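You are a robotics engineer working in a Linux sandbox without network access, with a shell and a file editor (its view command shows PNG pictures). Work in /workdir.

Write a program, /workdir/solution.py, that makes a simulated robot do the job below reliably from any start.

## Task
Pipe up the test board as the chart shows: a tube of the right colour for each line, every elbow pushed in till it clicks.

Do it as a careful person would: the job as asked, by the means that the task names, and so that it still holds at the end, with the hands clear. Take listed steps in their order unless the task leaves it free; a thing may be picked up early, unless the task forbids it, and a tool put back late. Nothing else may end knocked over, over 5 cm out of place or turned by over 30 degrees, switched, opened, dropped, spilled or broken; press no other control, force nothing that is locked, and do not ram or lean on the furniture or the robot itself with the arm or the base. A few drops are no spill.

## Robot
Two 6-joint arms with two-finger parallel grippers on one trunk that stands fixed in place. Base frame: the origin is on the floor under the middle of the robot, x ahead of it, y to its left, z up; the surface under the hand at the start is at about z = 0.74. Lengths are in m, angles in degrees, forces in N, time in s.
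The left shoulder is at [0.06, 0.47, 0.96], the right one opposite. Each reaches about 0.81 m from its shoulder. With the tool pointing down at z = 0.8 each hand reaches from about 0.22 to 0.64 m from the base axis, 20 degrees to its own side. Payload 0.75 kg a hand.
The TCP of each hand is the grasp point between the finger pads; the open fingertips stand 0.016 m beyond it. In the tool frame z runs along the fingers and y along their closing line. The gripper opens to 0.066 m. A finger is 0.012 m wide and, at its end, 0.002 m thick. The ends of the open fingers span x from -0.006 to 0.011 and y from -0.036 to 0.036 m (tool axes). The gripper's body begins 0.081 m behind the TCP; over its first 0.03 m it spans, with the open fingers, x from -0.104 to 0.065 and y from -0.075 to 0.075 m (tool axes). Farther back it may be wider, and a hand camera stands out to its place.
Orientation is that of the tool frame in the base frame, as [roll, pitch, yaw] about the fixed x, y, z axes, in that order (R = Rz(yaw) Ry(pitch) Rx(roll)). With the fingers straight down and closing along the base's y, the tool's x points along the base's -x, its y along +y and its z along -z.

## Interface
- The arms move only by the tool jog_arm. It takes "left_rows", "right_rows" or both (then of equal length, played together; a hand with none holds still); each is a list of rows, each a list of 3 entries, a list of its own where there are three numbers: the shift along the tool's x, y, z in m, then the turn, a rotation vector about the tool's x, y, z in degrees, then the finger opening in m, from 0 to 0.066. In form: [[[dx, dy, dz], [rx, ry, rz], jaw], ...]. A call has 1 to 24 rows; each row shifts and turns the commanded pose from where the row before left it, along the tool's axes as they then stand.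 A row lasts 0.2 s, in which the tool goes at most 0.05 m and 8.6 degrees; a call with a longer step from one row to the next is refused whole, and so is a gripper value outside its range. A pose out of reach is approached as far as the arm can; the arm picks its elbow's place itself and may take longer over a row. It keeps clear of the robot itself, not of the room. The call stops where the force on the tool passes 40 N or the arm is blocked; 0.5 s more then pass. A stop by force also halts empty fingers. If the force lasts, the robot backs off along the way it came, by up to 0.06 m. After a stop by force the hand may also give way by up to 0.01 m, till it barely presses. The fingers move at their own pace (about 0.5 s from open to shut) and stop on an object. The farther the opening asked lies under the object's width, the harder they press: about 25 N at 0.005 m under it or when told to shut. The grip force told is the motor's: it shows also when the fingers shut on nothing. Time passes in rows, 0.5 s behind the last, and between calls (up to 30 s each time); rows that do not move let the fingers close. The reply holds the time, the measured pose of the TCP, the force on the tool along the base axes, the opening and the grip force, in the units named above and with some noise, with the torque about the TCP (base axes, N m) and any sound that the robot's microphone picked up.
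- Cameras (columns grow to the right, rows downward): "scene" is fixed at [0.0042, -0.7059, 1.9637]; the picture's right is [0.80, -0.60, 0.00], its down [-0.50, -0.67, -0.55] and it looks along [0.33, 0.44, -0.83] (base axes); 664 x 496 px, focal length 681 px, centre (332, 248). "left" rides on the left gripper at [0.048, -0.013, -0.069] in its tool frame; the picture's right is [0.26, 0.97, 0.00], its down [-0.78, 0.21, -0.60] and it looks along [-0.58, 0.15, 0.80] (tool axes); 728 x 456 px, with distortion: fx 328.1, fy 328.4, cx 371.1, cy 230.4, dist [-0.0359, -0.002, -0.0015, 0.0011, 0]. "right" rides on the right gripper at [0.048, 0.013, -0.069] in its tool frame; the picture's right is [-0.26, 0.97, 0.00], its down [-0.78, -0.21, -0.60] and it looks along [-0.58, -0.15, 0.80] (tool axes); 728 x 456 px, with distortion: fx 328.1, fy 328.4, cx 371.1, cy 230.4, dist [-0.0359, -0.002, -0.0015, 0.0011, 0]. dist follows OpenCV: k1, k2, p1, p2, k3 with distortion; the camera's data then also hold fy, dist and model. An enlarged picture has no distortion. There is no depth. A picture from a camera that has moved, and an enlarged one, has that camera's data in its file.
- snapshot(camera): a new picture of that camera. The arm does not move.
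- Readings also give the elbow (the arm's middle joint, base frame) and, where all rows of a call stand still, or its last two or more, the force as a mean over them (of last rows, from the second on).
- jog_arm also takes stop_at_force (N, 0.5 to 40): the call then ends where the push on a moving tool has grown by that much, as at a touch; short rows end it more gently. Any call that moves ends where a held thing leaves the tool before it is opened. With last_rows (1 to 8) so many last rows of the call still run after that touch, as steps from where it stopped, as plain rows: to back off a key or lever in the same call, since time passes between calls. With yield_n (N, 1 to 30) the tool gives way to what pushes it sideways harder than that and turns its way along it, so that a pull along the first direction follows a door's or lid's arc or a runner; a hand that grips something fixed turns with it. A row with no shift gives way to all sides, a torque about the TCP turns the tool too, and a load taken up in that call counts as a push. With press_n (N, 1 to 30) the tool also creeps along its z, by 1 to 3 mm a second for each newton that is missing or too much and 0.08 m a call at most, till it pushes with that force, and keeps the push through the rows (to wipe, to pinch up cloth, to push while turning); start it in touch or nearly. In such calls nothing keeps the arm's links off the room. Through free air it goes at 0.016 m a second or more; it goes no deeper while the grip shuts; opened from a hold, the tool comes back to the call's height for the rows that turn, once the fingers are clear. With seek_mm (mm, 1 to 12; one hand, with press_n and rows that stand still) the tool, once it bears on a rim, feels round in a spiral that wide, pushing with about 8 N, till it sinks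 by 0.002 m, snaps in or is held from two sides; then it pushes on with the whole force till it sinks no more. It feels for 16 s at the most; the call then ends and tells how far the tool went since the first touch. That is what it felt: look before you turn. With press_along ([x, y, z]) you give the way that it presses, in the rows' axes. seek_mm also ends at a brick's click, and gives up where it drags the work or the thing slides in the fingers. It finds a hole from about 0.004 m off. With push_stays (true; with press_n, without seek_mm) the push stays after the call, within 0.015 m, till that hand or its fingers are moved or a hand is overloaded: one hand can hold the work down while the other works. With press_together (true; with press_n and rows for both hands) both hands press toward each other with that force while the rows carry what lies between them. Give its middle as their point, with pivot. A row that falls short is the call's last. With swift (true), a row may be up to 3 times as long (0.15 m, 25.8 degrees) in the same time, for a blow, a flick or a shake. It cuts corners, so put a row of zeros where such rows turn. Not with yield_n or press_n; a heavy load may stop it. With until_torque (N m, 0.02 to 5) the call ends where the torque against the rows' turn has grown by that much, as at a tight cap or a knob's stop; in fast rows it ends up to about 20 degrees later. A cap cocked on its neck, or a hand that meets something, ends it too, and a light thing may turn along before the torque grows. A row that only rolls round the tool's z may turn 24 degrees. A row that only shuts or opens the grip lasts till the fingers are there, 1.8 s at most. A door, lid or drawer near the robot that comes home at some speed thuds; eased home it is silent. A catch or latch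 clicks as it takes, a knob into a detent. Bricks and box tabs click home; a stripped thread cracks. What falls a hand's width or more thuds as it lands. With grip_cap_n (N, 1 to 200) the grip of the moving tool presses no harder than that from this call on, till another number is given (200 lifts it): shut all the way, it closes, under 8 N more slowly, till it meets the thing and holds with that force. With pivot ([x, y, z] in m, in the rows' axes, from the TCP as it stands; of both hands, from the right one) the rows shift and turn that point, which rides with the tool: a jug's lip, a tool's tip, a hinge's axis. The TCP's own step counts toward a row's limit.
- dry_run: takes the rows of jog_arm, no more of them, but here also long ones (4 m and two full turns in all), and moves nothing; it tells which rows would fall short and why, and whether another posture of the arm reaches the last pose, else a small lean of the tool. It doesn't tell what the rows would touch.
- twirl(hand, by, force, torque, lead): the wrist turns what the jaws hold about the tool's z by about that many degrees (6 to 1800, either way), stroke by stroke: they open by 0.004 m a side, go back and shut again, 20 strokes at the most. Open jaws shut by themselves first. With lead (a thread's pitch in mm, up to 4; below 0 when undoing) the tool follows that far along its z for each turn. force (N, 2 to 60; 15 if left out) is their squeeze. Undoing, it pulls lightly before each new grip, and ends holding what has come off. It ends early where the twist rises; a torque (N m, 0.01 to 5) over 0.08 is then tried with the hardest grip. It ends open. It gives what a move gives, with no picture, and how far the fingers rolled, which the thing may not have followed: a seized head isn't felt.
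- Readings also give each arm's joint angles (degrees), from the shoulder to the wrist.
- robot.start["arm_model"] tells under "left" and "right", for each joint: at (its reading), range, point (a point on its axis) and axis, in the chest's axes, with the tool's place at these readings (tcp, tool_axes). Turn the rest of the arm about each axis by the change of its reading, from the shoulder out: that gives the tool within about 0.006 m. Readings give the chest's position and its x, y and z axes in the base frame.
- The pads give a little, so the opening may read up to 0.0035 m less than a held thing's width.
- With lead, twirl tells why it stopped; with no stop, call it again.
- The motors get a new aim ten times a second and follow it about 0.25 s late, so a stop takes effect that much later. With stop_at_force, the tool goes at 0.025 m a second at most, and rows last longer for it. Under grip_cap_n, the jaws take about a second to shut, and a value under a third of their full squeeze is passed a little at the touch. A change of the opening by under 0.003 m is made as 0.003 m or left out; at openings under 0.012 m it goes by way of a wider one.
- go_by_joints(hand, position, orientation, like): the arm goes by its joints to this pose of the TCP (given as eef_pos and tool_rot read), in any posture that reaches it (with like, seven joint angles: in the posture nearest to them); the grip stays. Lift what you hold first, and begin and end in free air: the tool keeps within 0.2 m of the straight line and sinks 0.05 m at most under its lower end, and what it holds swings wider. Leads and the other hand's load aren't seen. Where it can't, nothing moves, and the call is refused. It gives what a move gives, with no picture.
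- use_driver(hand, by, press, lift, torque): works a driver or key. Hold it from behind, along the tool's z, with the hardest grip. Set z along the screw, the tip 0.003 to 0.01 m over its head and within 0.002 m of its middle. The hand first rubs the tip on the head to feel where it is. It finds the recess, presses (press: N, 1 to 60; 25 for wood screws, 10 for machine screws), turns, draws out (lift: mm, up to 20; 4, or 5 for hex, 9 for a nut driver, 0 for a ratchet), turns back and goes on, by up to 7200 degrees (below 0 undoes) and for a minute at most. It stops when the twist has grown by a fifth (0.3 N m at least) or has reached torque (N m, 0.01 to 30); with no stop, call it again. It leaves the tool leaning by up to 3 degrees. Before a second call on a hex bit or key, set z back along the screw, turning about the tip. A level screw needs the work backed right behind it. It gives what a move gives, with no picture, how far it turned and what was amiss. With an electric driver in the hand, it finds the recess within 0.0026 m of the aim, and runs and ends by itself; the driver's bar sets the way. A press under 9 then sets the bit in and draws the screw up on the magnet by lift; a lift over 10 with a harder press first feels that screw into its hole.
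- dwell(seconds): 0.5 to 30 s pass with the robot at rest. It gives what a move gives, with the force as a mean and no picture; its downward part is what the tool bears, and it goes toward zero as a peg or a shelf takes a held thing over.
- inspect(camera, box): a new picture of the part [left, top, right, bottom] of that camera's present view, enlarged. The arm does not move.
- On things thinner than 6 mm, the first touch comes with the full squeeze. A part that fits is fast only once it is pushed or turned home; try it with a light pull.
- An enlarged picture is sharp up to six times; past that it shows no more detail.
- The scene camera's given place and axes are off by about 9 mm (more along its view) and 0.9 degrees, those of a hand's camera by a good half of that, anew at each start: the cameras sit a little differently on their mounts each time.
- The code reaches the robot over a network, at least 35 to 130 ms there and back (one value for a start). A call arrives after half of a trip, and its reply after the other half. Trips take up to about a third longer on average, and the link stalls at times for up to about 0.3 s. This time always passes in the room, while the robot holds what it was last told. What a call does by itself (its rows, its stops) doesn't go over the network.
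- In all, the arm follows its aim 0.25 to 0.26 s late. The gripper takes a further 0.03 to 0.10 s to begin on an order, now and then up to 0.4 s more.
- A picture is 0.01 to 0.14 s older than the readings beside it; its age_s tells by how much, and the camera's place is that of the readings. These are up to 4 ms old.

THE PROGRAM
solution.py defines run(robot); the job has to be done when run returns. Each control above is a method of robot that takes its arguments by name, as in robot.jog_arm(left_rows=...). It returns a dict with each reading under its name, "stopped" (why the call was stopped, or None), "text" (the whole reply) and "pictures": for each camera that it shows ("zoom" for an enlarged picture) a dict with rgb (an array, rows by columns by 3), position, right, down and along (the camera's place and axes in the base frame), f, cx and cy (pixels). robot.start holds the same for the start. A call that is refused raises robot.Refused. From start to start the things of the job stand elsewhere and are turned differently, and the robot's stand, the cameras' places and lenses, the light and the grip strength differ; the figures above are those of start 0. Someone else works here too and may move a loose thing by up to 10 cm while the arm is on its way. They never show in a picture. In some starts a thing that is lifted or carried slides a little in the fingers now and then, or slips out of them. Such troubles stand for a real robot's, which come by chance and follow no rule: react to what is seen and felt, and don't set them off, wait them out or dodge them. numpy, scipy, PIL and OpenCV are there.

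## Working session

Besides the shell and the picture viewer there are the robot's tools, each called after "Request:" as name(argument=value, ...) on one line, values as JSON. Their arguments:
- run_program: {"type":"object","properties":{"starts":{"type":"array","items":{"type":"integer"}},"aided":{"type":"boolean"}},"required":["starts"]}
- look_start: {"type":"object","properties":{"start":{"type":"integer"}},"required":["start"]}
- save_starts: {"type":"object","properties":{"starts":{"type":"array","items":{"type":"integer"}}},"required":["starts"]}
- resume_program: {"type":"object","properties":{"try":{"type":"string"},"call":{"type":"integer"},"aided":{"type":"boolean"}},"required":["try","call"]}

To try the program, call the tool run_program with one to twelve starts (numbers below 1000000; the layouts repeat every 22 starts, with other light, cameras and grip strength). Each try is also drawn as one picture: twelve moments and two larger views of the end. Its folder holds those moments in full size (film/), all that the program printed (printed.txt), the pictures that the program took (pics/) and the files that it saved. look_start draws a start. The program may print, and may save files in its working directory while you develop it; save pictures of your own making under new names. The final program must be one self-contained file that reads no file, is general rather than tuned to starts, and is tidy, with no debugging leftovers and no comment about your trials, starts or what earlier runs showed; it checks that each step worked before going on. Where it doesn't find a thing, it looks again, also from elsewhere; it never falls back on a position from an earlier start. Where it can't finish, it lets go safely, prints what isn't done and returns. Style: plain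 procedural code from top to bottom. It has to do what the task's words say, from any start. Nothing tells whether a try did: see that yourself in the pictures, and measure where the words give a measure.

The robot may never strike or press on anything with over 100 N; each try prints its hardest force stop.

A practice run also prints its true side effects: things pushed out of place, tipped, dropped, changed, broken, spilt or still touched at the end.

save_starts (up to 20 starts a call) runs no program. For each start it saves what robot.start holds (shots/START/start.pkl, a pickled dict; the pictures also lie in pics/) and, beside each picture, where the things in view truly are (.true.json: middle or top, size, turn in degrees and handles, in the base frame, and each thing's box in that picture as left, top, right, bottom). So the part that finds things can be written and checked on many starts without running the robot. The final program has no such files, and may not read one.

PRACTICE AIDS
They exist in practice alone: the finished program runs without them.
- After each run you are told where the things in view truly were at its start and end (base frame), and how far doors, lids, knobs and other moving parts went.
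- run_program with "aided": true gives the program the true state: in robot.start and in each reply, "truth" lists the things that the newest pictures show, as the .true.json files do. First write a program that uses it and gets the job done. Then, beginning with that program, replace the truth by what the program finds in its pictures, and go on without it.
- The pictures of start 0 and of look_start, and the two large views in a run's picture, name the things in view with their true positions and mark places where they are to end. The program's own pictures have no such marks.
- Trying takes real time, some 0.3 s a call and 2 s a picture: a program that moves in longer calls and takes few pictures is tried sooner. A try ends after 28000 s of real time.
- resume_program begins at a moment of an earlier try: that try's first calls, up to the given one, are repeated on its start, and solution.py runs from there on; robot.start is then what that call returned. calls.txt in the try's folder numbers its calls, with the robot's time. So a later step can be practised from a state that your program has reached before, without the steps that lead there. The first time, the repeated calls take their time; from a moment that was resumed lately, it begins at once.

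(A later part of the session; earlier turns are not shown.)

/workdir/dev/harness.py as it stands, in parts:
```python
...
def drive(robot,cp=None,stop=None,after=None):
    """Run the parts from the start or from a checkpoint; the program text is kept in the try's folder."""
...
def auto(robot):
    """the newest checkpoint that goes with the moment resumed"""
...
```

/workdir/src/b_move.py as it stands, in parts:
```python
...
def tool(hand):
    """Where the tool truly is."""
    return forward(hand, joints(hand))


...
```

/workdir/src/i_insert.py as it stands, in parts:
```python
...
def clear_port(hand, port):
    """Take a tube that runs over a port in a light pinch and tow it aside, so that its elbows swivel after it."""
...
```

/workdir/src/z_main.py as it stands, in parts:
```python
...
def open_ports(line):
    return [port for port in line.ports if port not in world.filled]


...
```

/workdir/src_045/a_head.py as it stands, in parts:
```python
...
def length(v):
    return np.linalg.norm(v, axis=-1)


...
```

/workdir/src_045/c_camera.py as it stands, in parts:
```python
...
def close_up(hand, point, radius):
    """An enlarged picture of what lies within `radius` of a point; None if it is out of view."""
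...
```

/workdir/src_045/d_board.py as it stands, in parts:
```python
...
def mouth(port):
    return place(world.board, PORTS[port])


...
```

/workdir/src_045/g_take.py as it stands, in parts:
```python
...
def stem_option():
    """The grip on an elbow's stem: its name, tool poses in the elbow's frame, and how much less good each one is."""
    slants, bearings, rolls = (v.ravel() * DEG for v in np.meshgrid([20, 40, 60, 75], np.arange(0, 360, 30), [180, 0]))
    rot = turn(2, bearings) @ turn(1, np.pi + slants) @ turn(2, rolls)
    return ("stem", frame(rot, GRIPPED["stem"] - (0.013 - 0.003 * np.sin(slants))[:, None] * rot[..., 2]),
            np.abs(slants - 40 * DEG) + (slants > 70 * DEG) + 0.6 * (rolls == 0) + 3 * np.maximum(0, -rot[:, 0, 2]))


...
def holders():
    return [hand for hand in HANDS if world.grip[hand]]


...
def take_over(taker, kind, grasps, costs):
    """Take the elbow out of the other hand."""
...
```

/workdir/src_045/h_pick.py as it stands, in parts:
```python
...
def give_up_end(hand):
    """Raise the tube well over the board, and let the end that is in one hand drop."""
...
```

```bash
cd /workdir; cat runs/046_start47/solution.py; cat src/y_note.py; cat src/b_room.py
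```

```text
import sys; sys.path.insert(0,'/workdir/dev')
from harness import *
def after(m):
    w=m.world; port=m.open_ports(w.line)[0]; w.blocked=port
    if len(m.holders())==2: m.give_up_end(w.line.inserter)
    else: m.take_over(m.OTHER[w.line.inserter],*m.stem_option())
    w.visits[port]=0; m.work()
def run(robot):
    S={}
    drive(robot,auto(robot),stop=lambda w,P:len(w.filled)>S.setdefault('n',len(w.filled)) or P.steps>4,after=after)


def note(*words, views=None, elbow=None, image=None, keep=None):
    import draw, pickle
    robot = world.robot
    if not hasattr(robot, "say"):
        return print(*words)
    robot.say(*[np.round(w, 4) if isinstance(w, (float, np.floating, np.ndarray)) else w for w in words])
    if views:
        cv2.imwrite(f"n{robot.n:04d}_{words[0]}.jpg", np.hstack([draw.overlay(v, elbow) for v in views]))
        pickle.dump(([dict(vars(v), rgb=cv2.imencode(".jpg", v.rgb, [1, 97, cv2.IMWRITE_JPEG_SAMPLING_FACTOR, 0x111111])[1]) for v in views], elbow, world.colour),
                    open(f"v{robot.n:04d}_{words[0]}.pkl", "wb"))
    if keep:
        pickle.dump(([dict(vars(v), rgb=cv2.imencode(".jpg", v.rgb, [1, 97, cv2.IMWRITE_JPEG_SAMPLING_FACTOR, 0x111111])[1]) for v in keep], set(world.filled), None),
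                    open(f"v{robot.n:04d}_{words[0]}.pkl", "wb"))
    if image is not None:
        cv2.imwrite(f"n{robot.n:04d}_{words[0]}.jpg", image)


def trouble():
    import sys, traceback
    e = sys.exc_info()[1]
    return e if isinstance(e, Setback) else "CRASH " + traceback.format_exc()


def checkpoint():
    import harness, sys
    robot = world.robot
    if hasattr(robot, "say"):
        robot.say("== step", {h: g and g.kind for h, g in world.grip.items()}, "anchor" * (world.anchor is not None), len(world.filled))
        harness.save(sys.modules["sol"], f"cp{robot.n:04d}.pkl")
        robot.steps += 1
        if robot.stop():
            raise SystemError("dev stop")


# ---------------------------------------------------------------- keeping clear

TABLE_Z, PORT_HEIGHT = 0.74, 0.033
TIP = 0.016  # from the tool's point to the fingertips
# What is screwed to the table, in mm from the board: x from and to, y from and to, height.
FIXTURES = np.array([
    (-155, 170, -128, 98, 10), (-143, 163, -120, 92, 30),  # the board and its blocks
    (-27, 13, 43, 83, 42), (130, 158, -105, 12, 45), (4, 18, -114, -100, 37),  # gauge, cylinder, start button
    (-372, -180, 106, 137, 18), (-372, -180, -166, -134, 18), (194, 340, 106, 137, 18), (194, 340, -166, -134, 18),  # racks
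    (-800, -440, 92, 140, 135), (-800, -460, -15, 35, 40), (-800, -440, -114, -60, 50)]) / 1000


def hand_balls(hand, jaw):
    """Balls (x, y, z, radius) in the tool's frame that fill the gripper; the fingers come first."""
    balls = []
    for z in (14.6, 11, 6, 0, -8, -18, -31, -46, -64):
        half, radius = min(6 + 0.3 * (16 - z), 25), min(1 + 0.22 * (16 - z), 15)
        balls += [(x, side * (jaw * 500 + radius), z, radius) for side in (-1, 1)
                  for x in np.linspace(radius - half, half - radius, int(0.7 * half / radius) + 1 + (z < 0))]
    balls += [(x, y, -95, 19) for x in (-6, 14) for y in (-61, -30, 0, 30, 61)]
    balls += [(53, 13 * SIDE[hand], -79, 16), (-87, -8, -116, 30), (-87, 8, -116, 30), (-48, 0, -122, 22),
              (0, 0, -125, 30), (0, 0, -160, 40), (0, 0, -200, 40)]
    return np.array(balls) / 1000


FINGER_BALLS = int((hand_balls("left", 0)[:, 2] > -0.07).sum())


def arm_balls(hand, q, jaw=None):
    """Middles and radii of the balls that fill a hand and its forearm."""
    middle, wrist, pose = arm_chain(hand, q)
    balls = hand_balls(hand, opening(hand) if jaw is None else jaw)
    forearm = wrist[..., None, :] + np.linspace(0.15, 1, 6)[:, None] * (middle - wrist)[..., None, :]
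    return np.concatenate([place(pose, balls[:, :3]), forearm], axis=-2), np.append(balls[:, 3], [0.04] * 6)


def ball_gaps(first, second):
    """The least gap between two sets of balls."""
    a, b = np.float32(first[0] - [0.45, 0, 0.9]), np.float32(second[0] - [0.45, 0, 0.9])
    squares = (a * a).sum(-1)[..., None] + (b * b).sum(-1)[..., None, :] - 2 * a @ np.swapaxes(b, -1, -2)
    return (np.sqrt(np.maximum(squares, 0)) - np.float32(first[1][:, None] + second[1])).min(axis=(-2, -1))


def box_distance(points, low, high):
    return length(np.maximum(np.maximum(np.asarray(low) - points, points - high), 0))


def room_distance(points):
    """How far points are from the table and from all that is fixed on it."""
    flat = points.reshape(-1, 3)
    x, y, z = np.float32(place(inverse(world.board), flat) + PORT_HEIGHT * UP).T
    distance = np.minimum(z, box_distance(place(inverse(world.chart), flat), *world.chart_box))
    for left, right, front, back, top in np.float32(FIXTURES):
        distance = np.minimum(distance, np.sqrt((x - np.clip(x, left, right)) ** 2 + (y - np.clip(y, front, back)) ** 2
                                                + np.maximum(z - top, 0) ** 2))
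    return distance.reshape(points.shape[:-1])


def floor_under(balls, margin):
    """The height of the highest fixed thing under each ball, or within a margin of it."""
    spots = place(inverse(world.board), balls[0])[..., None, :2]
    near = box_distance(spots, FIXTURES[:, [0, 2]], FIXTURES[:, [1, 3]]) < balls[1][:, None] + margin
    return TABLE_Z + (near * FIXTURES[:, 4]).max(axis=-1)


def stand_distance(points):
    """How far points are from the space that the robot keeps free round its own stand."""
    columns = [np.hypot(np.maximum(length((points - shoulder)[..., :2]) - 0.13, 0), np.maximum(points[..., 2] - 1.0, 0))
               for shoulder in world.shoulder.values()]
    return np.minimum.reduce(columns + [box_distance(points, (-1, -1, 0), (0.15, 1, TABLE_Z)) - 0.1,
                                        box_distance(points, (-1, -0.35, 0), (-0.05, 0.35, 2))])


def room_gaps(balls):
    return (np.minimum(room_distance(balls[0]), stand_distance(balls[0])) - balls[1]).min(axis=-1)


def gaps_at(postures, jaws={}):
    """The least gap of the arms to the room and to one another; an arm not named stays as it is."""
    balls = {hand: arm_balls(hand, postures.get(hand, joints(hand)), jaws.get(hand)) for hand in HANDS}
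    gaps = ball_gaps(balls["left"], balls["right"])
    for hand in postures:
        gaps = np.minimum(gaps, room_gaps(balls[hand]))
    return gaps


def reach_with_wrist(hand, points, wrists):
    """Joint angles that bring the tool to points with the wrist's three angles given."""
    upper, kink = length(UPPER_ARM), np.arctan2(UPPER_ARM[0], UPPER_ARM[2])
    fore = FOREARM * UP + WRIST_TO_TCP * (turn(2, SIDE[hand] * wrists[..., 0]) @ turn(1, wrists[..., 1]))[..., 2]
    span, crook = length(fore[..., ::2]), np.arctan2(fore[..., 0], fore[..., 2])
    x, y, z = np.moveaxis(points - world.shoulder[hand], -1, 0)
    out = np.sqrt(np.maximum(x * x + y * y - fore[..., 1] ** 2, 1e-6))
    bend = np.arccos(np.clip((out * out + z * z - upper ** 2 - span ** 2) / (2 * upper * span), -1, 1))
    lean = np.arctan2(out, z) - np.arctan2(span * np.sin(bend), upper + span * np.cos(bend))
    swing = np.arctan2(y, x) - np.arctan2(fore[..., 1], out)
    return np.concatenate([np.stack([SIDE[hand] * swing, lean - kink, bend + kink - crook], axis=-1), wrists], axis=-1)


def leg(starts, ends):
    """Paths on which the tools go straight while the wrists turn evenly."""
    spans = {hand: [np.append(forward(hand, q)[:3, 3], q[3:]) for q in (starts[hand], ends[hand])] for hand in ends}
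    count = max(length(b[:3] - a[:3]) / 0.015 + np.abs(b[3:] - a[3:]).max() / (7 * DEG) for a, b in spans.values())
    lines = {hand: np.linspace(a, b, int(count) + 2) for hand, (a, b) in spans.items()}
    return {hand: reach_with_wrist(hand, line[:, :3], line[:, 3:]) for hand, line in lines.items()}


def plan_route(goals, room=0.015):
    """Paths to goal postures that keep clear of everything and spare the tube, by way of a third posture if need be."""
    starts = {hand: joints(hand) for hand in goals}

    def slack(paths):
        margin = np.min([joint_margin(hand, path) for hand, path in paths.items()], axis=0)
        return np.array([gaps_at(paths) - room, load_slack(paths), 0.1 * margin])

    first, last = (slack({hand: q[None] for hand, q in postures.items()}) for postures in (starts, goals))

    def shortfall(paths, low_start, low_end):
        values = slack(paths)
        steps = np.arange(values.shape[1])
        least = np.minimum(np.minimum(low_start + 0.002 * steps, low_end + 0.002 * steps[::-1]) - 0.002, 0)
        gaps, load, limits = (least - values).max(axis=1)
        return load if max(gaps, limits) <= 0 else np.inf

    direct = leg(starts, goals)
    strain = shortfall(direct, first, last)
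    best, least_strain = (direct, strain) if strain < 0.02 else (None, 0.02)
    for attempt in range(250):
        if least_strain <= 0.00008 * attempt:
            break
        stray, share = min(0.2 + attempt / 60, 1.5), world.dice.choice([0, 1, world.dice.uniform(), world.dice.uniform()])
        together = world.dice.normal([0, 0, 0.05], 0.07, 3)
        via = {}
        for hand, path in direct.items():
            q = path[int(share * (len(path) - 1))]
            via[hand] = reach_with_wrist(hand, forward(hand, q)[:3, 3] + stray * (together + world.dice.normal(0, 0.04, 3)),
                                         q[3:] + stray * world.dice.normal(0, 0.6, 3))
        if shortfall({hand: q[None] for hand, q in via.items()}, 0.002, 0.002) < least_strain:
            there, on = leg(starts, via), leg(via, goals)
            strain = shortfall(there, first, 0)
            if strain < least_strain and (strain := max(strain, shortfall(on, 0, last))) < least_strain:
                best, least_strain = {hand: np.vstack([there[hand], on[hand][1:]]) for hand in goals}, strain
    return best


TUBE_LENGTH = 0.268  # from the middle of one elbow to the other's
OUTLET = np.array([0.028, 0, 0])  # in an elbow's frame, where its tube can begin to bend
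SPAN, TAUT = 0.187, 0.204  # how far two such outlets may be apart: at ease, and at the most


def outlet(hand, q):
    """Where the long part of the tube leaves a hand."""
    return place(forward(hand, q), world.grip[hand].outlet)


def load_slack(postures, hands=None):
    """How far the tube in the hands is from being pulled taut, dragged or wound round one of `hands`."""
    both = {hand: postures.get(hand, joints(hand)) for hand in HANDS}
    ends = [outlet(hand, both[hand]) for hand in holders()]
    slack = np.ones(np.broadcast_shapes(*[q.shape[:-1] for q in both.values()]))
    if not ends:
        return slack
    hangs = len(ends) == 1 and world.anchor is None
    if len(ends) == 1:
        ends.append(ends[0] + world.hanging if hangs else world.anchor)
    share, chord = np.linspace(0, 1, 24), ends[1] - ends[0]
    tube = ends[0][..., None, :] + share[:, None] * chord[..., None, :], 0.004 + 0.015 * share * hangs
    carried = any(world.grip[hand] for hand in hands or postures)
    for hand in hands or (HANDS if carried else postures):
        slack = np.minimum(slack, ball_gaps(tube, arm_balls(hand, both[hand])) - (0 if world.grip[hand] else 0.008))
    if not carried:
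        return slack
    for hand, way in zip(holders(), (1, -1)):
        ahead = np.sum(way * unit(chord) * forward(hand, both[hand])[..., :3, 2], axis=-1)
        slack = np.minimum(slack, 0.05 * (ahead + (0.3 if world.grip[hand].kind == "stem" else 0.65)))
    span = world.span - sum(world.grip[hand].spent for hand in holders())
    return np.minimum(slack, room_gaps(tube) - 0.04 if hangs else 2 * (span - length(chord)))


def lenience():
    """How much less slack will do, after mishaps."""
    return 0.005 * min(world.mishaps, 3)


def go(goals, **options):
    """Move the arms to goal postures; False if no way was found."""
    restart_commands()
    paths = plan_route(goals)
    if paths:
        follow({hand: path[1:] for hand, path in paths.items()}, **options)
    return bool(paths)


def travel(hand, target, **options):
    q, margin = solve_joints(hand, target)
    if margin < -2 * DEG or not go({hand: q}, **options):
        raise Setback(f"the {hand} arm finds no free way")


def posture_cost(hand, poses):
    """Joint angles for tool poses and how awkward they are; infinite where out of reach."""
    q, margin = solve_joints(hand, poses)
    return q, np.where(margin > 3 * DEG, np.exp(-np.abs(margin) / (8 * DEG)), np.inf)


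def best_postures(poses, costs, room=0.02, fixed={}):
    """Numbers and joint angles of the tool poses at which all is clear, the cheapest first."""
    postures = {}
    for hand in poses:
        postures[hand], awkward = posture_cost(hand, poses[hand])
        costs = costs + awkward + 0.15 * length(postures[hand] - joints(hand))
    order = np.argsort(costs)[:min(np.isfinite(costs).sum(), 1000)]
    for first in range(0, len(order), 100):
        batch = {hand: q[order[first:first + 100]] for hand, q in postures.items()}
        both = {**{hand: q[None] for hand, q in fixed.items()}, **batch}
        clear = [room_gaps(arm_balls(hand, q)) > room for hand, q in batch.items()]
        clear += [ball_gaps(*[arm_balls(hand, both.get(hand, joints(hand))) for hand in HANDS]) > room, load_slack(both) > 0.002 - lenience()]
        for n in np.nonzero(np.all(clear, axis=0))[0]:
            yield order[first + n], {**fixed, **{hand: q[n] for hand, q in batch.items()}}


def go_to_first(choices, purpose, **options):
    """Go to the first of the postures to which there is a way, and return its number.

    A move without a purpose is one that can be done without."""
    for number, goals in itertools.islice(choices, 8):
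        if go(goals, **options):
            return number
    if purpose:
        raise Setback("no way was found to " + purpose)
```

```bash
cd /workdir; cat > solution.py <<'EOT'
import sys; sys.path.insert(0,'/workdir/dev')
from harness import *
import cv2
def after(m):
    w=m.world; port=m.open_ports(w.line)[0]; w.blocked=port
    if len(m.holders())==2: m.give_up_end(w.line.inserter)
    else: m.take_over(m.OTHER[w.line.inserter],*m.stem_option())
    jog0=m.jog
    def jog(rows,**k):
        try: jog0(rows,**k)
        finally:
            h=w.line.inserter
            if m.length(m.tool(h)[:3,3]-m.mouth(port))<0.06:
                n=w.robot.n; p=m.mouth(port)+0.01*m.UP
                vs=[m.close_up(s,p,r) for s,r in((h,0.06),(m.OTHER[h],0.08))]
                cv2.imwrite(f'd{n:04d}.jpg',np.hstack([cv2.resize(v.rgb[...,::-1],(400,400)) if v else np.zeros((400,400,3),np.uint8) for v in vs]))
    m.jog=jog
    m.clear_port(w.line.inserter,port)
def run(robot):
    drive(robot,auto(robot),after=after)
EOT
cat src/c_camera.py | sed -n 1,100p
```

```text
# ---------------------------------------------------------------- pictures

def nominal_mount(hand):
    side = SIDE[hand]
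    right = unit(np.array([-0.2558 * side, 0.9667, 0.0]))
    along = unit(np.array([-0.5769, -0.1527 * side, 0.8024]))
    return frame(np.column_stack([right, np.cross(along, right), along]),
                 [0.0478, 0.01265 * side, -0.06935])


def given_pose(picture):
    u, _, v = np.linalg.svd(np.column_stack([picture["right"], picture["down"], picture["along"]]))
    return frame(u @ v, picture["position"])


def camera_at(hand, q):
    return forward(hand, q) @ world.mount[hand]


def make_view(hand, picture):
    given = shifted(given_pose(picture), -world.camera_bias[hand])
    world.read[hand] = joints_for_reading(hand, world.read[hand], given @ inverse(nominal_mount(hand)))
    fingers = [[part[:FINGER_BALLS] for part in arm_balls(side, joints(side))] for side in HANDS]
    return Record(hand=hand, rgb=picture["rgb"], read=world.read[hand], pose=camera_at(hand, joints(hand)),
                  fingers=[np.concatenate(parts) for parts in zip(*fingers)],
                  focal=np.array([picture["f"], picture.get("fy", picture["f"])]),
                  centre=np.array([picture["cx"], picture["cy"]]), dist=picture.get("dist"))


def project(view, points, pose=None):
    """Pixels of points in a view; `pose` puts the camera elsewhere."""
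    local = place(inverse(view.pose if pose is None else pose), points)
    xy = local[..., :2] / np.maximum(local[..., 2:], 1e-3)
    if view.dist is not None:
        k1, k2, p1, p2, k3 = view.dist
        x, y = xy[..., 0], xy[..., 1]
        r = np.minimum(x * x + y * y, 3)
        gain = 1 + r * (k1 + r * (k2 + r * k3))
        xy = np.stack([x * gain + 2 * p1 * x * y + p2 * (r + 2 * x * x),
                       y * gain + p1 * (r + 2 * y * y) + 2 * p2 * x * y], axis=-1)
    return xy * view.focal + view.centre


def rays(view, pixels):
    xy = (np.asarray(pixels, float).reshape(-1, 2) - view.centre) / view.focal
    if view.dist is not None and len(xy):
        xy = cv2.undistortPoints(xy[:, None], np.eye(3), np.asarray(view.dist, float))[:, 0]
    return unit(np.column_stack([xy, np.ones(len(xy))]) @ view.pose[:3, :3].T)


def in_picture(view, pixels, border=0):
    size = np.array(view.rgb.shape[1::-1])
    return np.all((pixels >= border) & (pixels <= size - 1 - border), axis=-1)


def is_hidden(eyes, points, balls):
    """Whether balls stand between each eye and each point."""
    sights, middles = (np.float32(spots - eyes[..., None, :]) for spots in (points, balls[0]))
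    ahead = unit(sights) @ np.swapaxes(middles, -1, -2)
    along = np.clip(ahead, 0, length(sights)[..., None])
    return np.any((middles ** 2).sum(-1)[..., None, :] + along * (along - 2 * ahead) < (balls[1] + 0.0012) ** 2, axis=-1)


def come_to_rest():
    """Pictures are older than their readings, so let the last move die away before taking one."""
    if not world.still:
        time.sleep(0.5)
        world.still = True


def snapshot(hand):
    come_to_rest()
    return make_view(hand, listen(world.robot.snapshot(camera=hand))["pictures"][hand])


def close_up(hand, point, radius):
    """An enlarged picture of what lies within `radius` of a point; None if it is out of view."""
    lens, camera = world.lens[hand], camera_at(hand, joints(hand))
    depth = place(inverse(camera), point)[2]
    size = np.array(lens.rgb.shape[1::-1])
    middle = project(lens, point, camera)
    if depth < 0.02 or not in_picture(lens, middle, 2):
        return None
    half = size * np.clip(radius * lens.focal[0] / depth / size[1], 1 / 12, 1 / 2)
    middle = np.clip(middle, half, size - half)
    box = np.concatenate([middle - half, middle + half]).round().astype(int).tolist()
    come_to_rest()
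    return make_view(hand, listen(world.robot.inspect(camera=hand, box=box))["pictures"]["zoom"])


def flatten(view, plane, xs, ys, image=None):
    """The picture as it lies on the x-y plane of the frame `plane`."""
    grid = np.stack([*np.meshgrid(xs, ys), np.zeros((len(ys), len(xs)))], axis=-1)
    pixels = project(view, place(plane, grid)).astype(np.float32)
    return cv2.remap(view.rgb if image is None else image, pixels[..., 0], pixels[..., 1], cv2.INTER_LINEAR)
```

Request:
resume_program(try="038_start47", call=930, aided=true)

```text
start 47: the program ran to its end; ended at 1674 s after 67 calls; force stops 0; side effects: tb blue2 b is still touched; picture: runs/047_start47/film.png
truly, at the start (base frame, m): blue air tube middle [0.366, 0.219, 0.754]; blue elbow middle [0.267, 0.232, 0.753], turned -97.0 degrees; blue elbow middle [0.495, 0.209, 0.746], turned 166.0 degrees; blue air tube middle [0.64, -0.257, 0.743]; blue elbow middle [0.588, -0.142, 0.746], turned -179.0 degrees; blue elbow middle [0.624, -0.33, 0.747], turned 141.0 degrees; blue air tube middle [0.632, 0.353, 0.747]; blue elbow middle [0.513, 0.352, 0.747], turned 127.0 degrees; blue elbow middle [0.675, 0.383, 0.748], turned 177.0 degrees; yellow air tube middle [0.391, 0.128, 0.744]; yellow elbow middle [0.284, 0.112, 0.746], turned -151.0 degrees; yellow elbow middle [0.491, 0.158, 0.746], turned -92.0 degrees; yellow air tube middle [0.402, -0.384, 0.755]; yellow elbow middle [0.353, -0.372, 0.746], turned 150.0 degrees; yellow elbow middle [0.525, -0.387, 0.746], turned -180.0 degrees; red air tube middle [0.462, 0.323, 0.751]
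truly, at the end (base frame, m): blue air tube middle [0.478, 0.033, 0.786]; blue elbow middle [0.456, -0.078, 0.778], turned -43.0 degrees; blue elbow middle [0.444, 0.082, 0.778], turned -17.0 degrees; blue air tube middle [0.64, -0.257, 0.743]; blue elbow middle [0.588, -0.142, 0.746], turned -179.0 degrees; blue elbow middle [0.624, -0.33, 0.747], turned 141.0 degrees; blue air tube middle [0.402, -0.083, 0.808]; blue elbow middle [0.396, -0.154, 0.861], turned -104.0 degrees; yellow air tube middle [0.391, 0.128, 0.744]; yellow elbow middle [0.284, 0.112, 0.746], turned -151.0 degrees; yellow elbow middle [0.491, 0.158, 0.746], turned -92.0 degrees; yellow air tube middle [0.457, -0.045, 0.777]; yellow elbow middle [0.456, 0.01, 0.777], turned -146.0 degrees; red air tube middle [0.436, -0.053, 0.789]; red elbow middle [0.458, -0.017, 0.778], turned -91.0 degrees; red elbow middle [0.444, -0.132, 0.778], turned 20.0 degrees
from (np.float64(0.0), '/workdir/runs/044_start47/cp0930.pkl')
seen 7 P:b1 2:b1 IN:b1 X:y0 OUT:y0 A:r1 UP:r1
filled 9 mishaps 0 calls 994 real 151
```

```bash
cd /workdir; grep -v refit runs/047_start47/log.txt | cut -c1-200; ls runs/047_start47/d*.jpg; python3 - <<'E'
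import cv2,glob,numpy as np
fs=sorted(glob.glob('/workdir/runs/047_start47/d*.jpg'))
ims=[cv2.putText(cv2.imread(f),f[-8:-4],(5,20),0,0.7,(255,255,255),2) for f in fs][2:14]
while len(ims)%3: ims.append(ims[0]*0)
cv2.imwrite('/workdir/tmp/a.png',np.vstack([np.hstack(ims[i:i+3]) for i in range(0,len(ims),3)]))
E
```

```text
[935 1605s] arranged 448 42 0.358 taker z [ 0.8708  0.2783 -0.4053] holder z [-0.5091 -0.6432 -0.5719]
[940 1614s] last 0.9255 along -0.5727 across 1.0276 stem
[942 1616s] settled 0.0009
[943 1617s] opening 0.0043
[957 1634s] pinched 1 0.0127 [0.8483 0.527  0.0519] [-0.8805 -1.0256 -2.2086] 5.0
[974 1649s] pinched 1 0.0037 [-0.139   0.9889 -0.0529] [ 0.462   0.5329 -0.9283] 5.9
[978 1655s] towed [-0.2588  0.9659  0.    ] 0.5798 [-13.1421 -21.7975   1.0636] 0.0037
[990 1669s] pinched 1 0.009 [-0.298   0.9498 -0.0953] [-1.3459  2.3493 -2.8924] 9.0
runs/047_start47/d0949.jpg
runs/047_start47/d0952.jpg
runs/047_start47/d0955.jpg
runs/047_start47/d0958.jpg
runs/047_start47/d0963.jpg
runs/047_start47/d0966.jpg
runs/047_start47/d0969.jpg
runs/047_start47/d0972.jpg
runs/047_start47/d0975.jpg
runs/047_start47/d0982.jpg
runs/047_start47/d0985.jpg
runs/047_start47/d0988.jpg
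runs/047_start47/d0991.jpg
```

View /workdir/tmp/a.png

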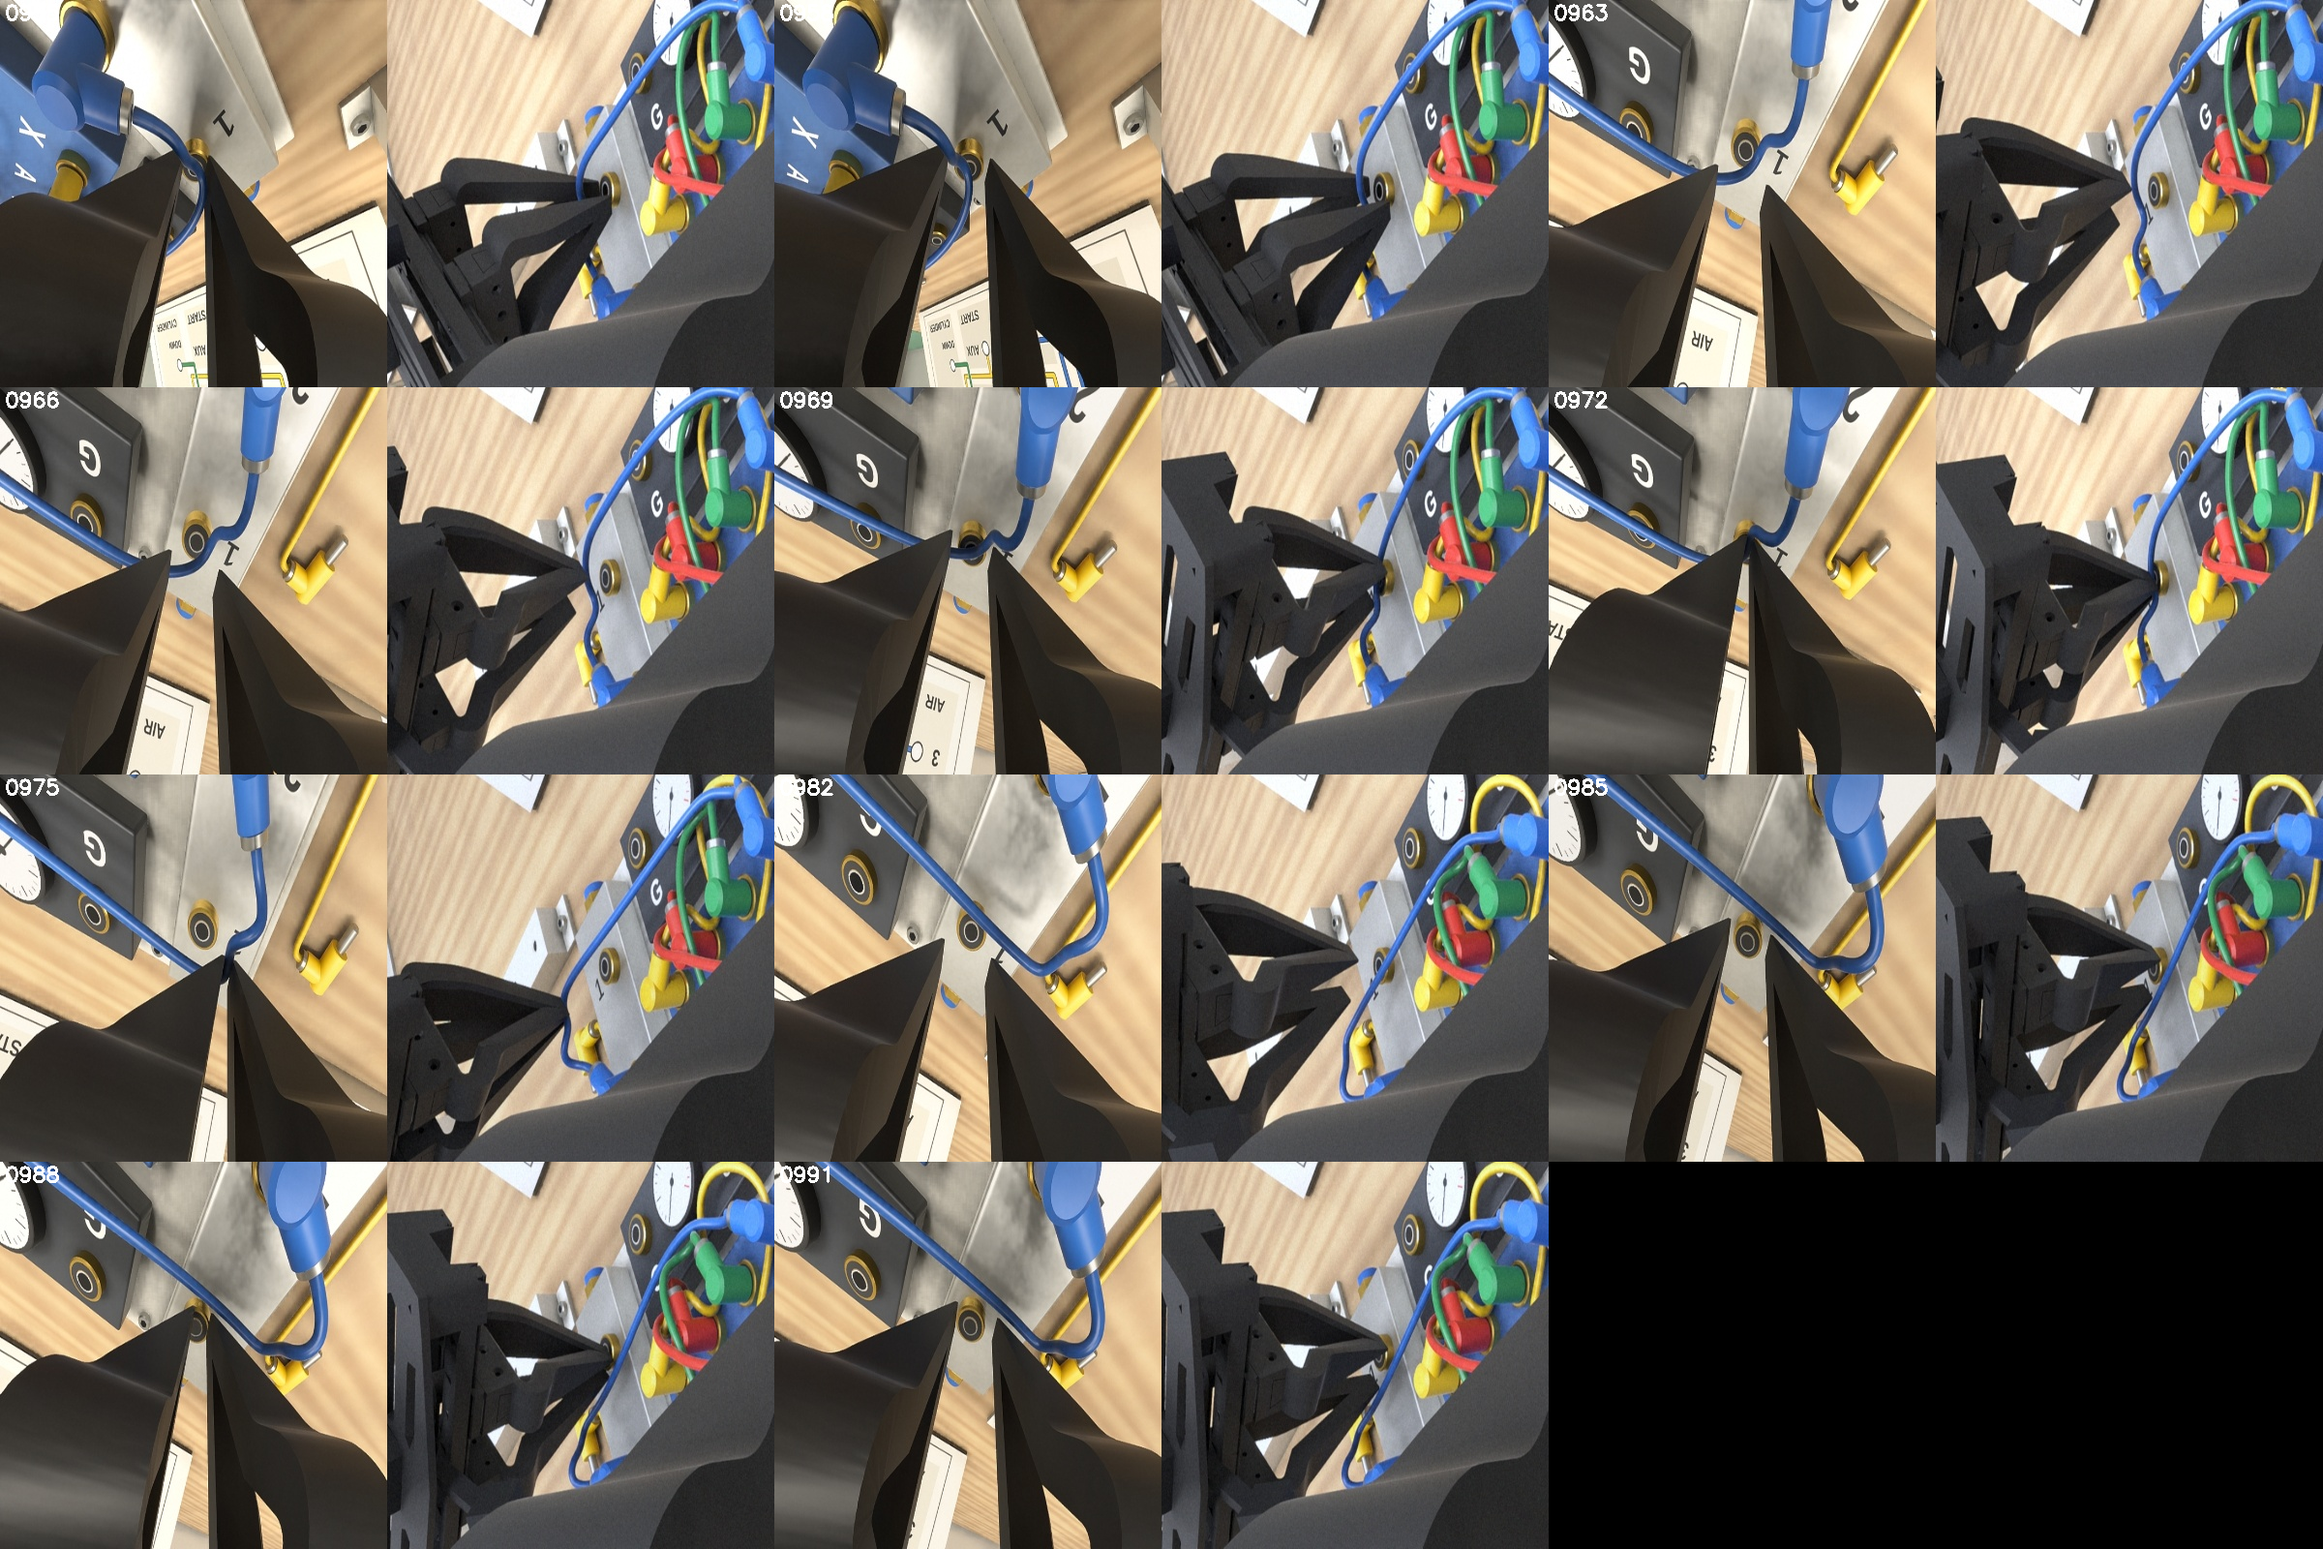

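```bash
cd /workdir; awk -F'[][ ]' '$2>=1100 && $2<=1240' runs/045_start119/log.txt | grep -v "spot\|swing" | cut -c1-200; grep -n "SETBACK\|FAULT\|== step" runs/045_start119/log.txt | awk -F'[][ ]' '$2>=600 && $2<=1160' | cut -c1-150
```

```text
[1103 2003s] refit 0.6711 shift [-0.7207 -0.0076  0.1962] turn [ 0.37    0.8357 -0.7564]
[1103 2003s] swung 0.6797 0.1349
[1104 2006s] stroke [-0.6106  0.7919  0.    ] 8
[1104 2006s] stroke [-0.9918  0.1282  0.    ] 8
[1104 2006s] stroke [-0.7919 -0.6106  0.    ] 8
[1104 2006s] stroke [-0.1282 -0.9918  0.    ] 3
[1104 2006s] stroke [ 0.6106 -0.7919  0.    ] 8
[1104 2006s] stroke [ 0.9918 -0.1282  0.    ] 8
[1104 2006s] stroke [0.7919 0.6106 0.    ] 8
[1104 2006s] stroke [0.1282 0.9918 0.    ] 8
[1112 2037s] ring left [[ 0.0491 -0.9081  0.    ]]
[1113 2037s] ring right [[-0.2717 -0.4109  0.    ]]
[1113 2037s] refit 0.6419 shift [-0.7585 -0.5013  0.4152] turn [ 0.1093  1.7922 -1.6679]
[1113 2037s] swung 0.6561 0.4209
[1116 2046s] brushed [-0.8478 -1.1208  6.4361]
[1118 2048s] above [0. 0. 0.] [0.1132 0.109  1.376 ]
[1119 2050s] press [0.1132 0.109  0.    ] [-0. -0. -3.] tip [ 0.6329  0.3536 -1.4697] [0.7, -0.4, 6.0]
[1120 2052s] press [ 0.      0.     -1.4697] [-0.  -0.  -4.5] tip [ 0.8251  0.2114 -3.7092] [4.1, -4.2, 7.7]
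[1121 2053s] press [ 0.8251  0.2114 -3.7092] [-0. -0. -8.] tip [ 0.8765  0.1681 -7.3173] [-7.1, 6.2, 9.5]
[1122 2054s] press [ 0.8765  0.1681 -7.3173] [ -0.  -0. -12.] tip [ 1.0821  0.3752 -8.3958] [6.0, -4.8, 13.4]
[1123 2056s]    reply: {'heard': 'snap'}
[1123 2056s] press [ 1.0821  0.3752 -8.3958] [ -0.  -0. -14.] tip [  0.4532   1.5713 -13.2881] [4.6, -4.7, 16.8]
[1126 2063s] == step {'left': None, 'right': None}  5
[1139 2079s] hanging 0 0.3559 [ 0.4671 -0.0199  0.7897] stem [-0.0357 -0.7243  0.6886] arm [ 0.9227 -0.2885 -0.2556]
[1142 2084s] hanging 0 0.3206 [ 0.4684 -0.0234  0.795 ] stem [-0.9812  0.1481 -0.1235] arm [ 0.1594  0.2622 -0.9518]
[1145 2088s] hanging 0 0.375 [ 0.4703 -0.0232  0.795 ] stem [-0.9998  0.0221 -0.0031] arm [ 0.0092  0.2811 -0.9596]
[1148 2095s] hanging 0 0.3988 [ 0.4704 -0.0234  0.7948] stem [-0.9998  0.0207  0.0031] arm [ 0.0031  0.2925 -0.9562]
[1151 2099s] hanging 0 0.3973 [ 0.471  -0.0236  0.7946] stem [-0.9985 -0.0034  0.0546] arm [-0.0531  0.3049 -0.9509]
[1154 2104s] hanging 0 0.3545 [ 0.4701 -0.0243  0.7952] stem [-0.9998  0.0179  0.0037] arm [ 0.0026  0.3434 -0.9392]
[1157 2111s] hanging 0 0.373 [ 0.4702 -0.0243  0.7948] stem [-0.9988  0.0456 -0.0166] arm [ 0.0319  0.3599 -0.9324]
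[1157 2111s] LOST
[1157 2111s] SETBACK the elbow was not found
[1157 2111s] == step {'left': None, 'right': None}  5
[1162 2123s] pressed A right [-0.5791 -0.3741 -1.1272] 10.0
[1163 2125s] == step {'left': None, 'right': None}  5
[1180 2147s] hanging 0 0.3632 [ 0.4707 -0.0166  0.7879] stem [-0.8288 -0.4259  0.3629] arm [ 0.5241 -0.8182  0.2366]
[1183 2151s] hanging 0 0.2291 [ 0.4604 -0.0222  0.793 ] stem [ 0.9837 -0.1714 -0.0544] arm [-0.0499  0.031  -0.9983]
[1186 2157s] hanging 0 0.4294 [ 0.4665 -0.027   0.7966] stem [ 0.4284  0.7091 -0.5601] arm [-0.8989  0.3975 -0.1842]
[1189 2164s] hanging 0 0.4169 [ 0.4659 -0.0267  0.7974] stem [ 0.7155  0.5402 -0.4431] arm [-0.6981  0.5767 -0.4242]
[1192 2168s] hanging 0 0.3053 [ 0.4671 -0.0196  0.7911] stem [-0.204  -0.7456  0.6343] arm [ 0.9138 -0.3775 -0.1498]
[1195 2175s] hanging 0 0.2555 [ 0.4605 -0.0224  0.7932] stem [ 0.9867 -0.1465 -0.0709] arm [-0.0586  0.0869 -0.9945]
[1198 2180s] hanging 0 0.32 [ 0.4595 -0.0208  0.7911] stem [ 0.9728 -0.2316 -0.0112] arm [-0.0193 -0.0326 -0.9993]
[1198 2180s] LOST
[1198 2180s] SETBACK the elbow was not found
[1198 2180s] == step {'left': None, 'right': None}  5
[1204 2195s] pressed A right [-0.4111 -1.1006 -1.1958] 10.0
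[1205 2197s] == step {'left': None, 'right': None}  5
[1218 2212s] hanging 0 0.2438 [ 0.4628 -0.0239  0.7937] stem [ 0.9337  0.3098 -0.1796] arm [-0.2456  0.1889 -0.9508]
[1224 2225s] hanging 0 0.2396 [ 0.4623 -0.0217  0.7939] stem [ 0.9635  0.1713 -0.2059] arm [-0.2401  0.212  -0.9473]
[1227 2229s] hanging 0 0.2663 [ 0.4623 -0.0228  0.7943] stem [ 0.9352  0.236  -0.2638] arm [-0.3166  0.2243 -0.9216]
[1235 2246s] hanging 0 0.2245 [ 0.4636 -0.0229  0.7933] stem [ 0.9782 -0.0352 -0.2048] arm [-0.1976  0.1484 -0.969 ]
[1235 2246s] LOST
[1235 2246s] SETBACK the elbow was not found
[1235 2246s] == step {'left': None, 'right': None}  5
258:[601 1080s] == step {'left': None, 'right': 'body'}  4
270:[627 1118s] == step {'left': 'stem', 'right': 'body'}  4
293:[654 1165s] SETBACK the elbow did not click into port A
294:[654 1165s] == step {'left': 'stem', 'right': 'body'}  4
322:[684 1236s] SETBACK the elbow did not click into port A
323:[684 1236s] == step {'left': 'stem', 'right': 'body'}  4
324:[687 1242s] == step {'left': 'stem', 'right': None}  4
332:[701 1264s] == step {'left': None, 'right': 'body'}  4
353:[746 1340s] == step {'left': 'stem', 'right': 'body'}  4
383:[782 1420s] SETBACK the elbow did not click into port A
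384:[782 1420s] == step {'left': 'stem', 'right': 'body'}  4
421:[823 1502s] SETBACK the elbow did not click into port A
422:[823 1502s] == step {'left': 'stem', 'right': 'body'}  4
423:[826 1507s] == step {'left': 'stem', 'right': None}  4
431:[839 1523s] == step {'left': None, 'right': 'body'}  4
442:[861 1558s] == step {'left': 'stem', 'right': 'body'}  4
453:[870 1578s] SETBACK stopped in row 14 (right hand): the force on the tool passed its limit at 40 N (the readings are from after the stop); the com
454:[870 1578s] == step {'left': 'stem', 'right': 'body'}  4
459:[874 1585s] SETBACK the elbow did not click into port A
460:[874 1585s] == step {'left': 'stem', 'right': 'body'}  4
462:[877 1591s] == step {'left': 'stem', 'right': None}  4
470:[890 1608s] == step {'left': None, 'right': 'body'}  4
481:[911 1641s] == step {'left': 'stem', 'right': 'body'}  4
502:[939 1709s] == step {'left': 'stem', 'right': None} anchor 5
510:[955 1731s] == step {'left': None, 'right': 'body'} anchor 5
511:[955 1731s] FAULT dropa
512:[960 1737s] SETBACK the tube slipped out of the right hand
513:[960 1737s] == step {'left': None, 'right': None} anchor 5
515:[967 1753s] == step {'left': None, 'right': None} anchor 5
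517:[975 1766s] == step {'left': None, 'right': None} anchor 5
519:[981 1777s] == step {'left': None, 'right': None} anchor 5
523:[1001 1812s] == step {'left': None, 'right': None} anchor 4
542:[1030 1859s] == step {'left': 'body', 'right': None}  3
554:[1053 1898s] == step {'left': 'body', 'right': 'stem'}  3
579:[1084 1974s] == step {'left': None, 'right': 'stem'} anchor 4
587:[1099 1995s] == step {'left': 'body', 'right': None} anchor 4
610:[1126 2063s] == step {'left': None, 'right': None}  5
629:[1157 2111s] SETBACK the elbow was not found
630:[1157 2111s] == step {'left': None, 'right': None}  5
```

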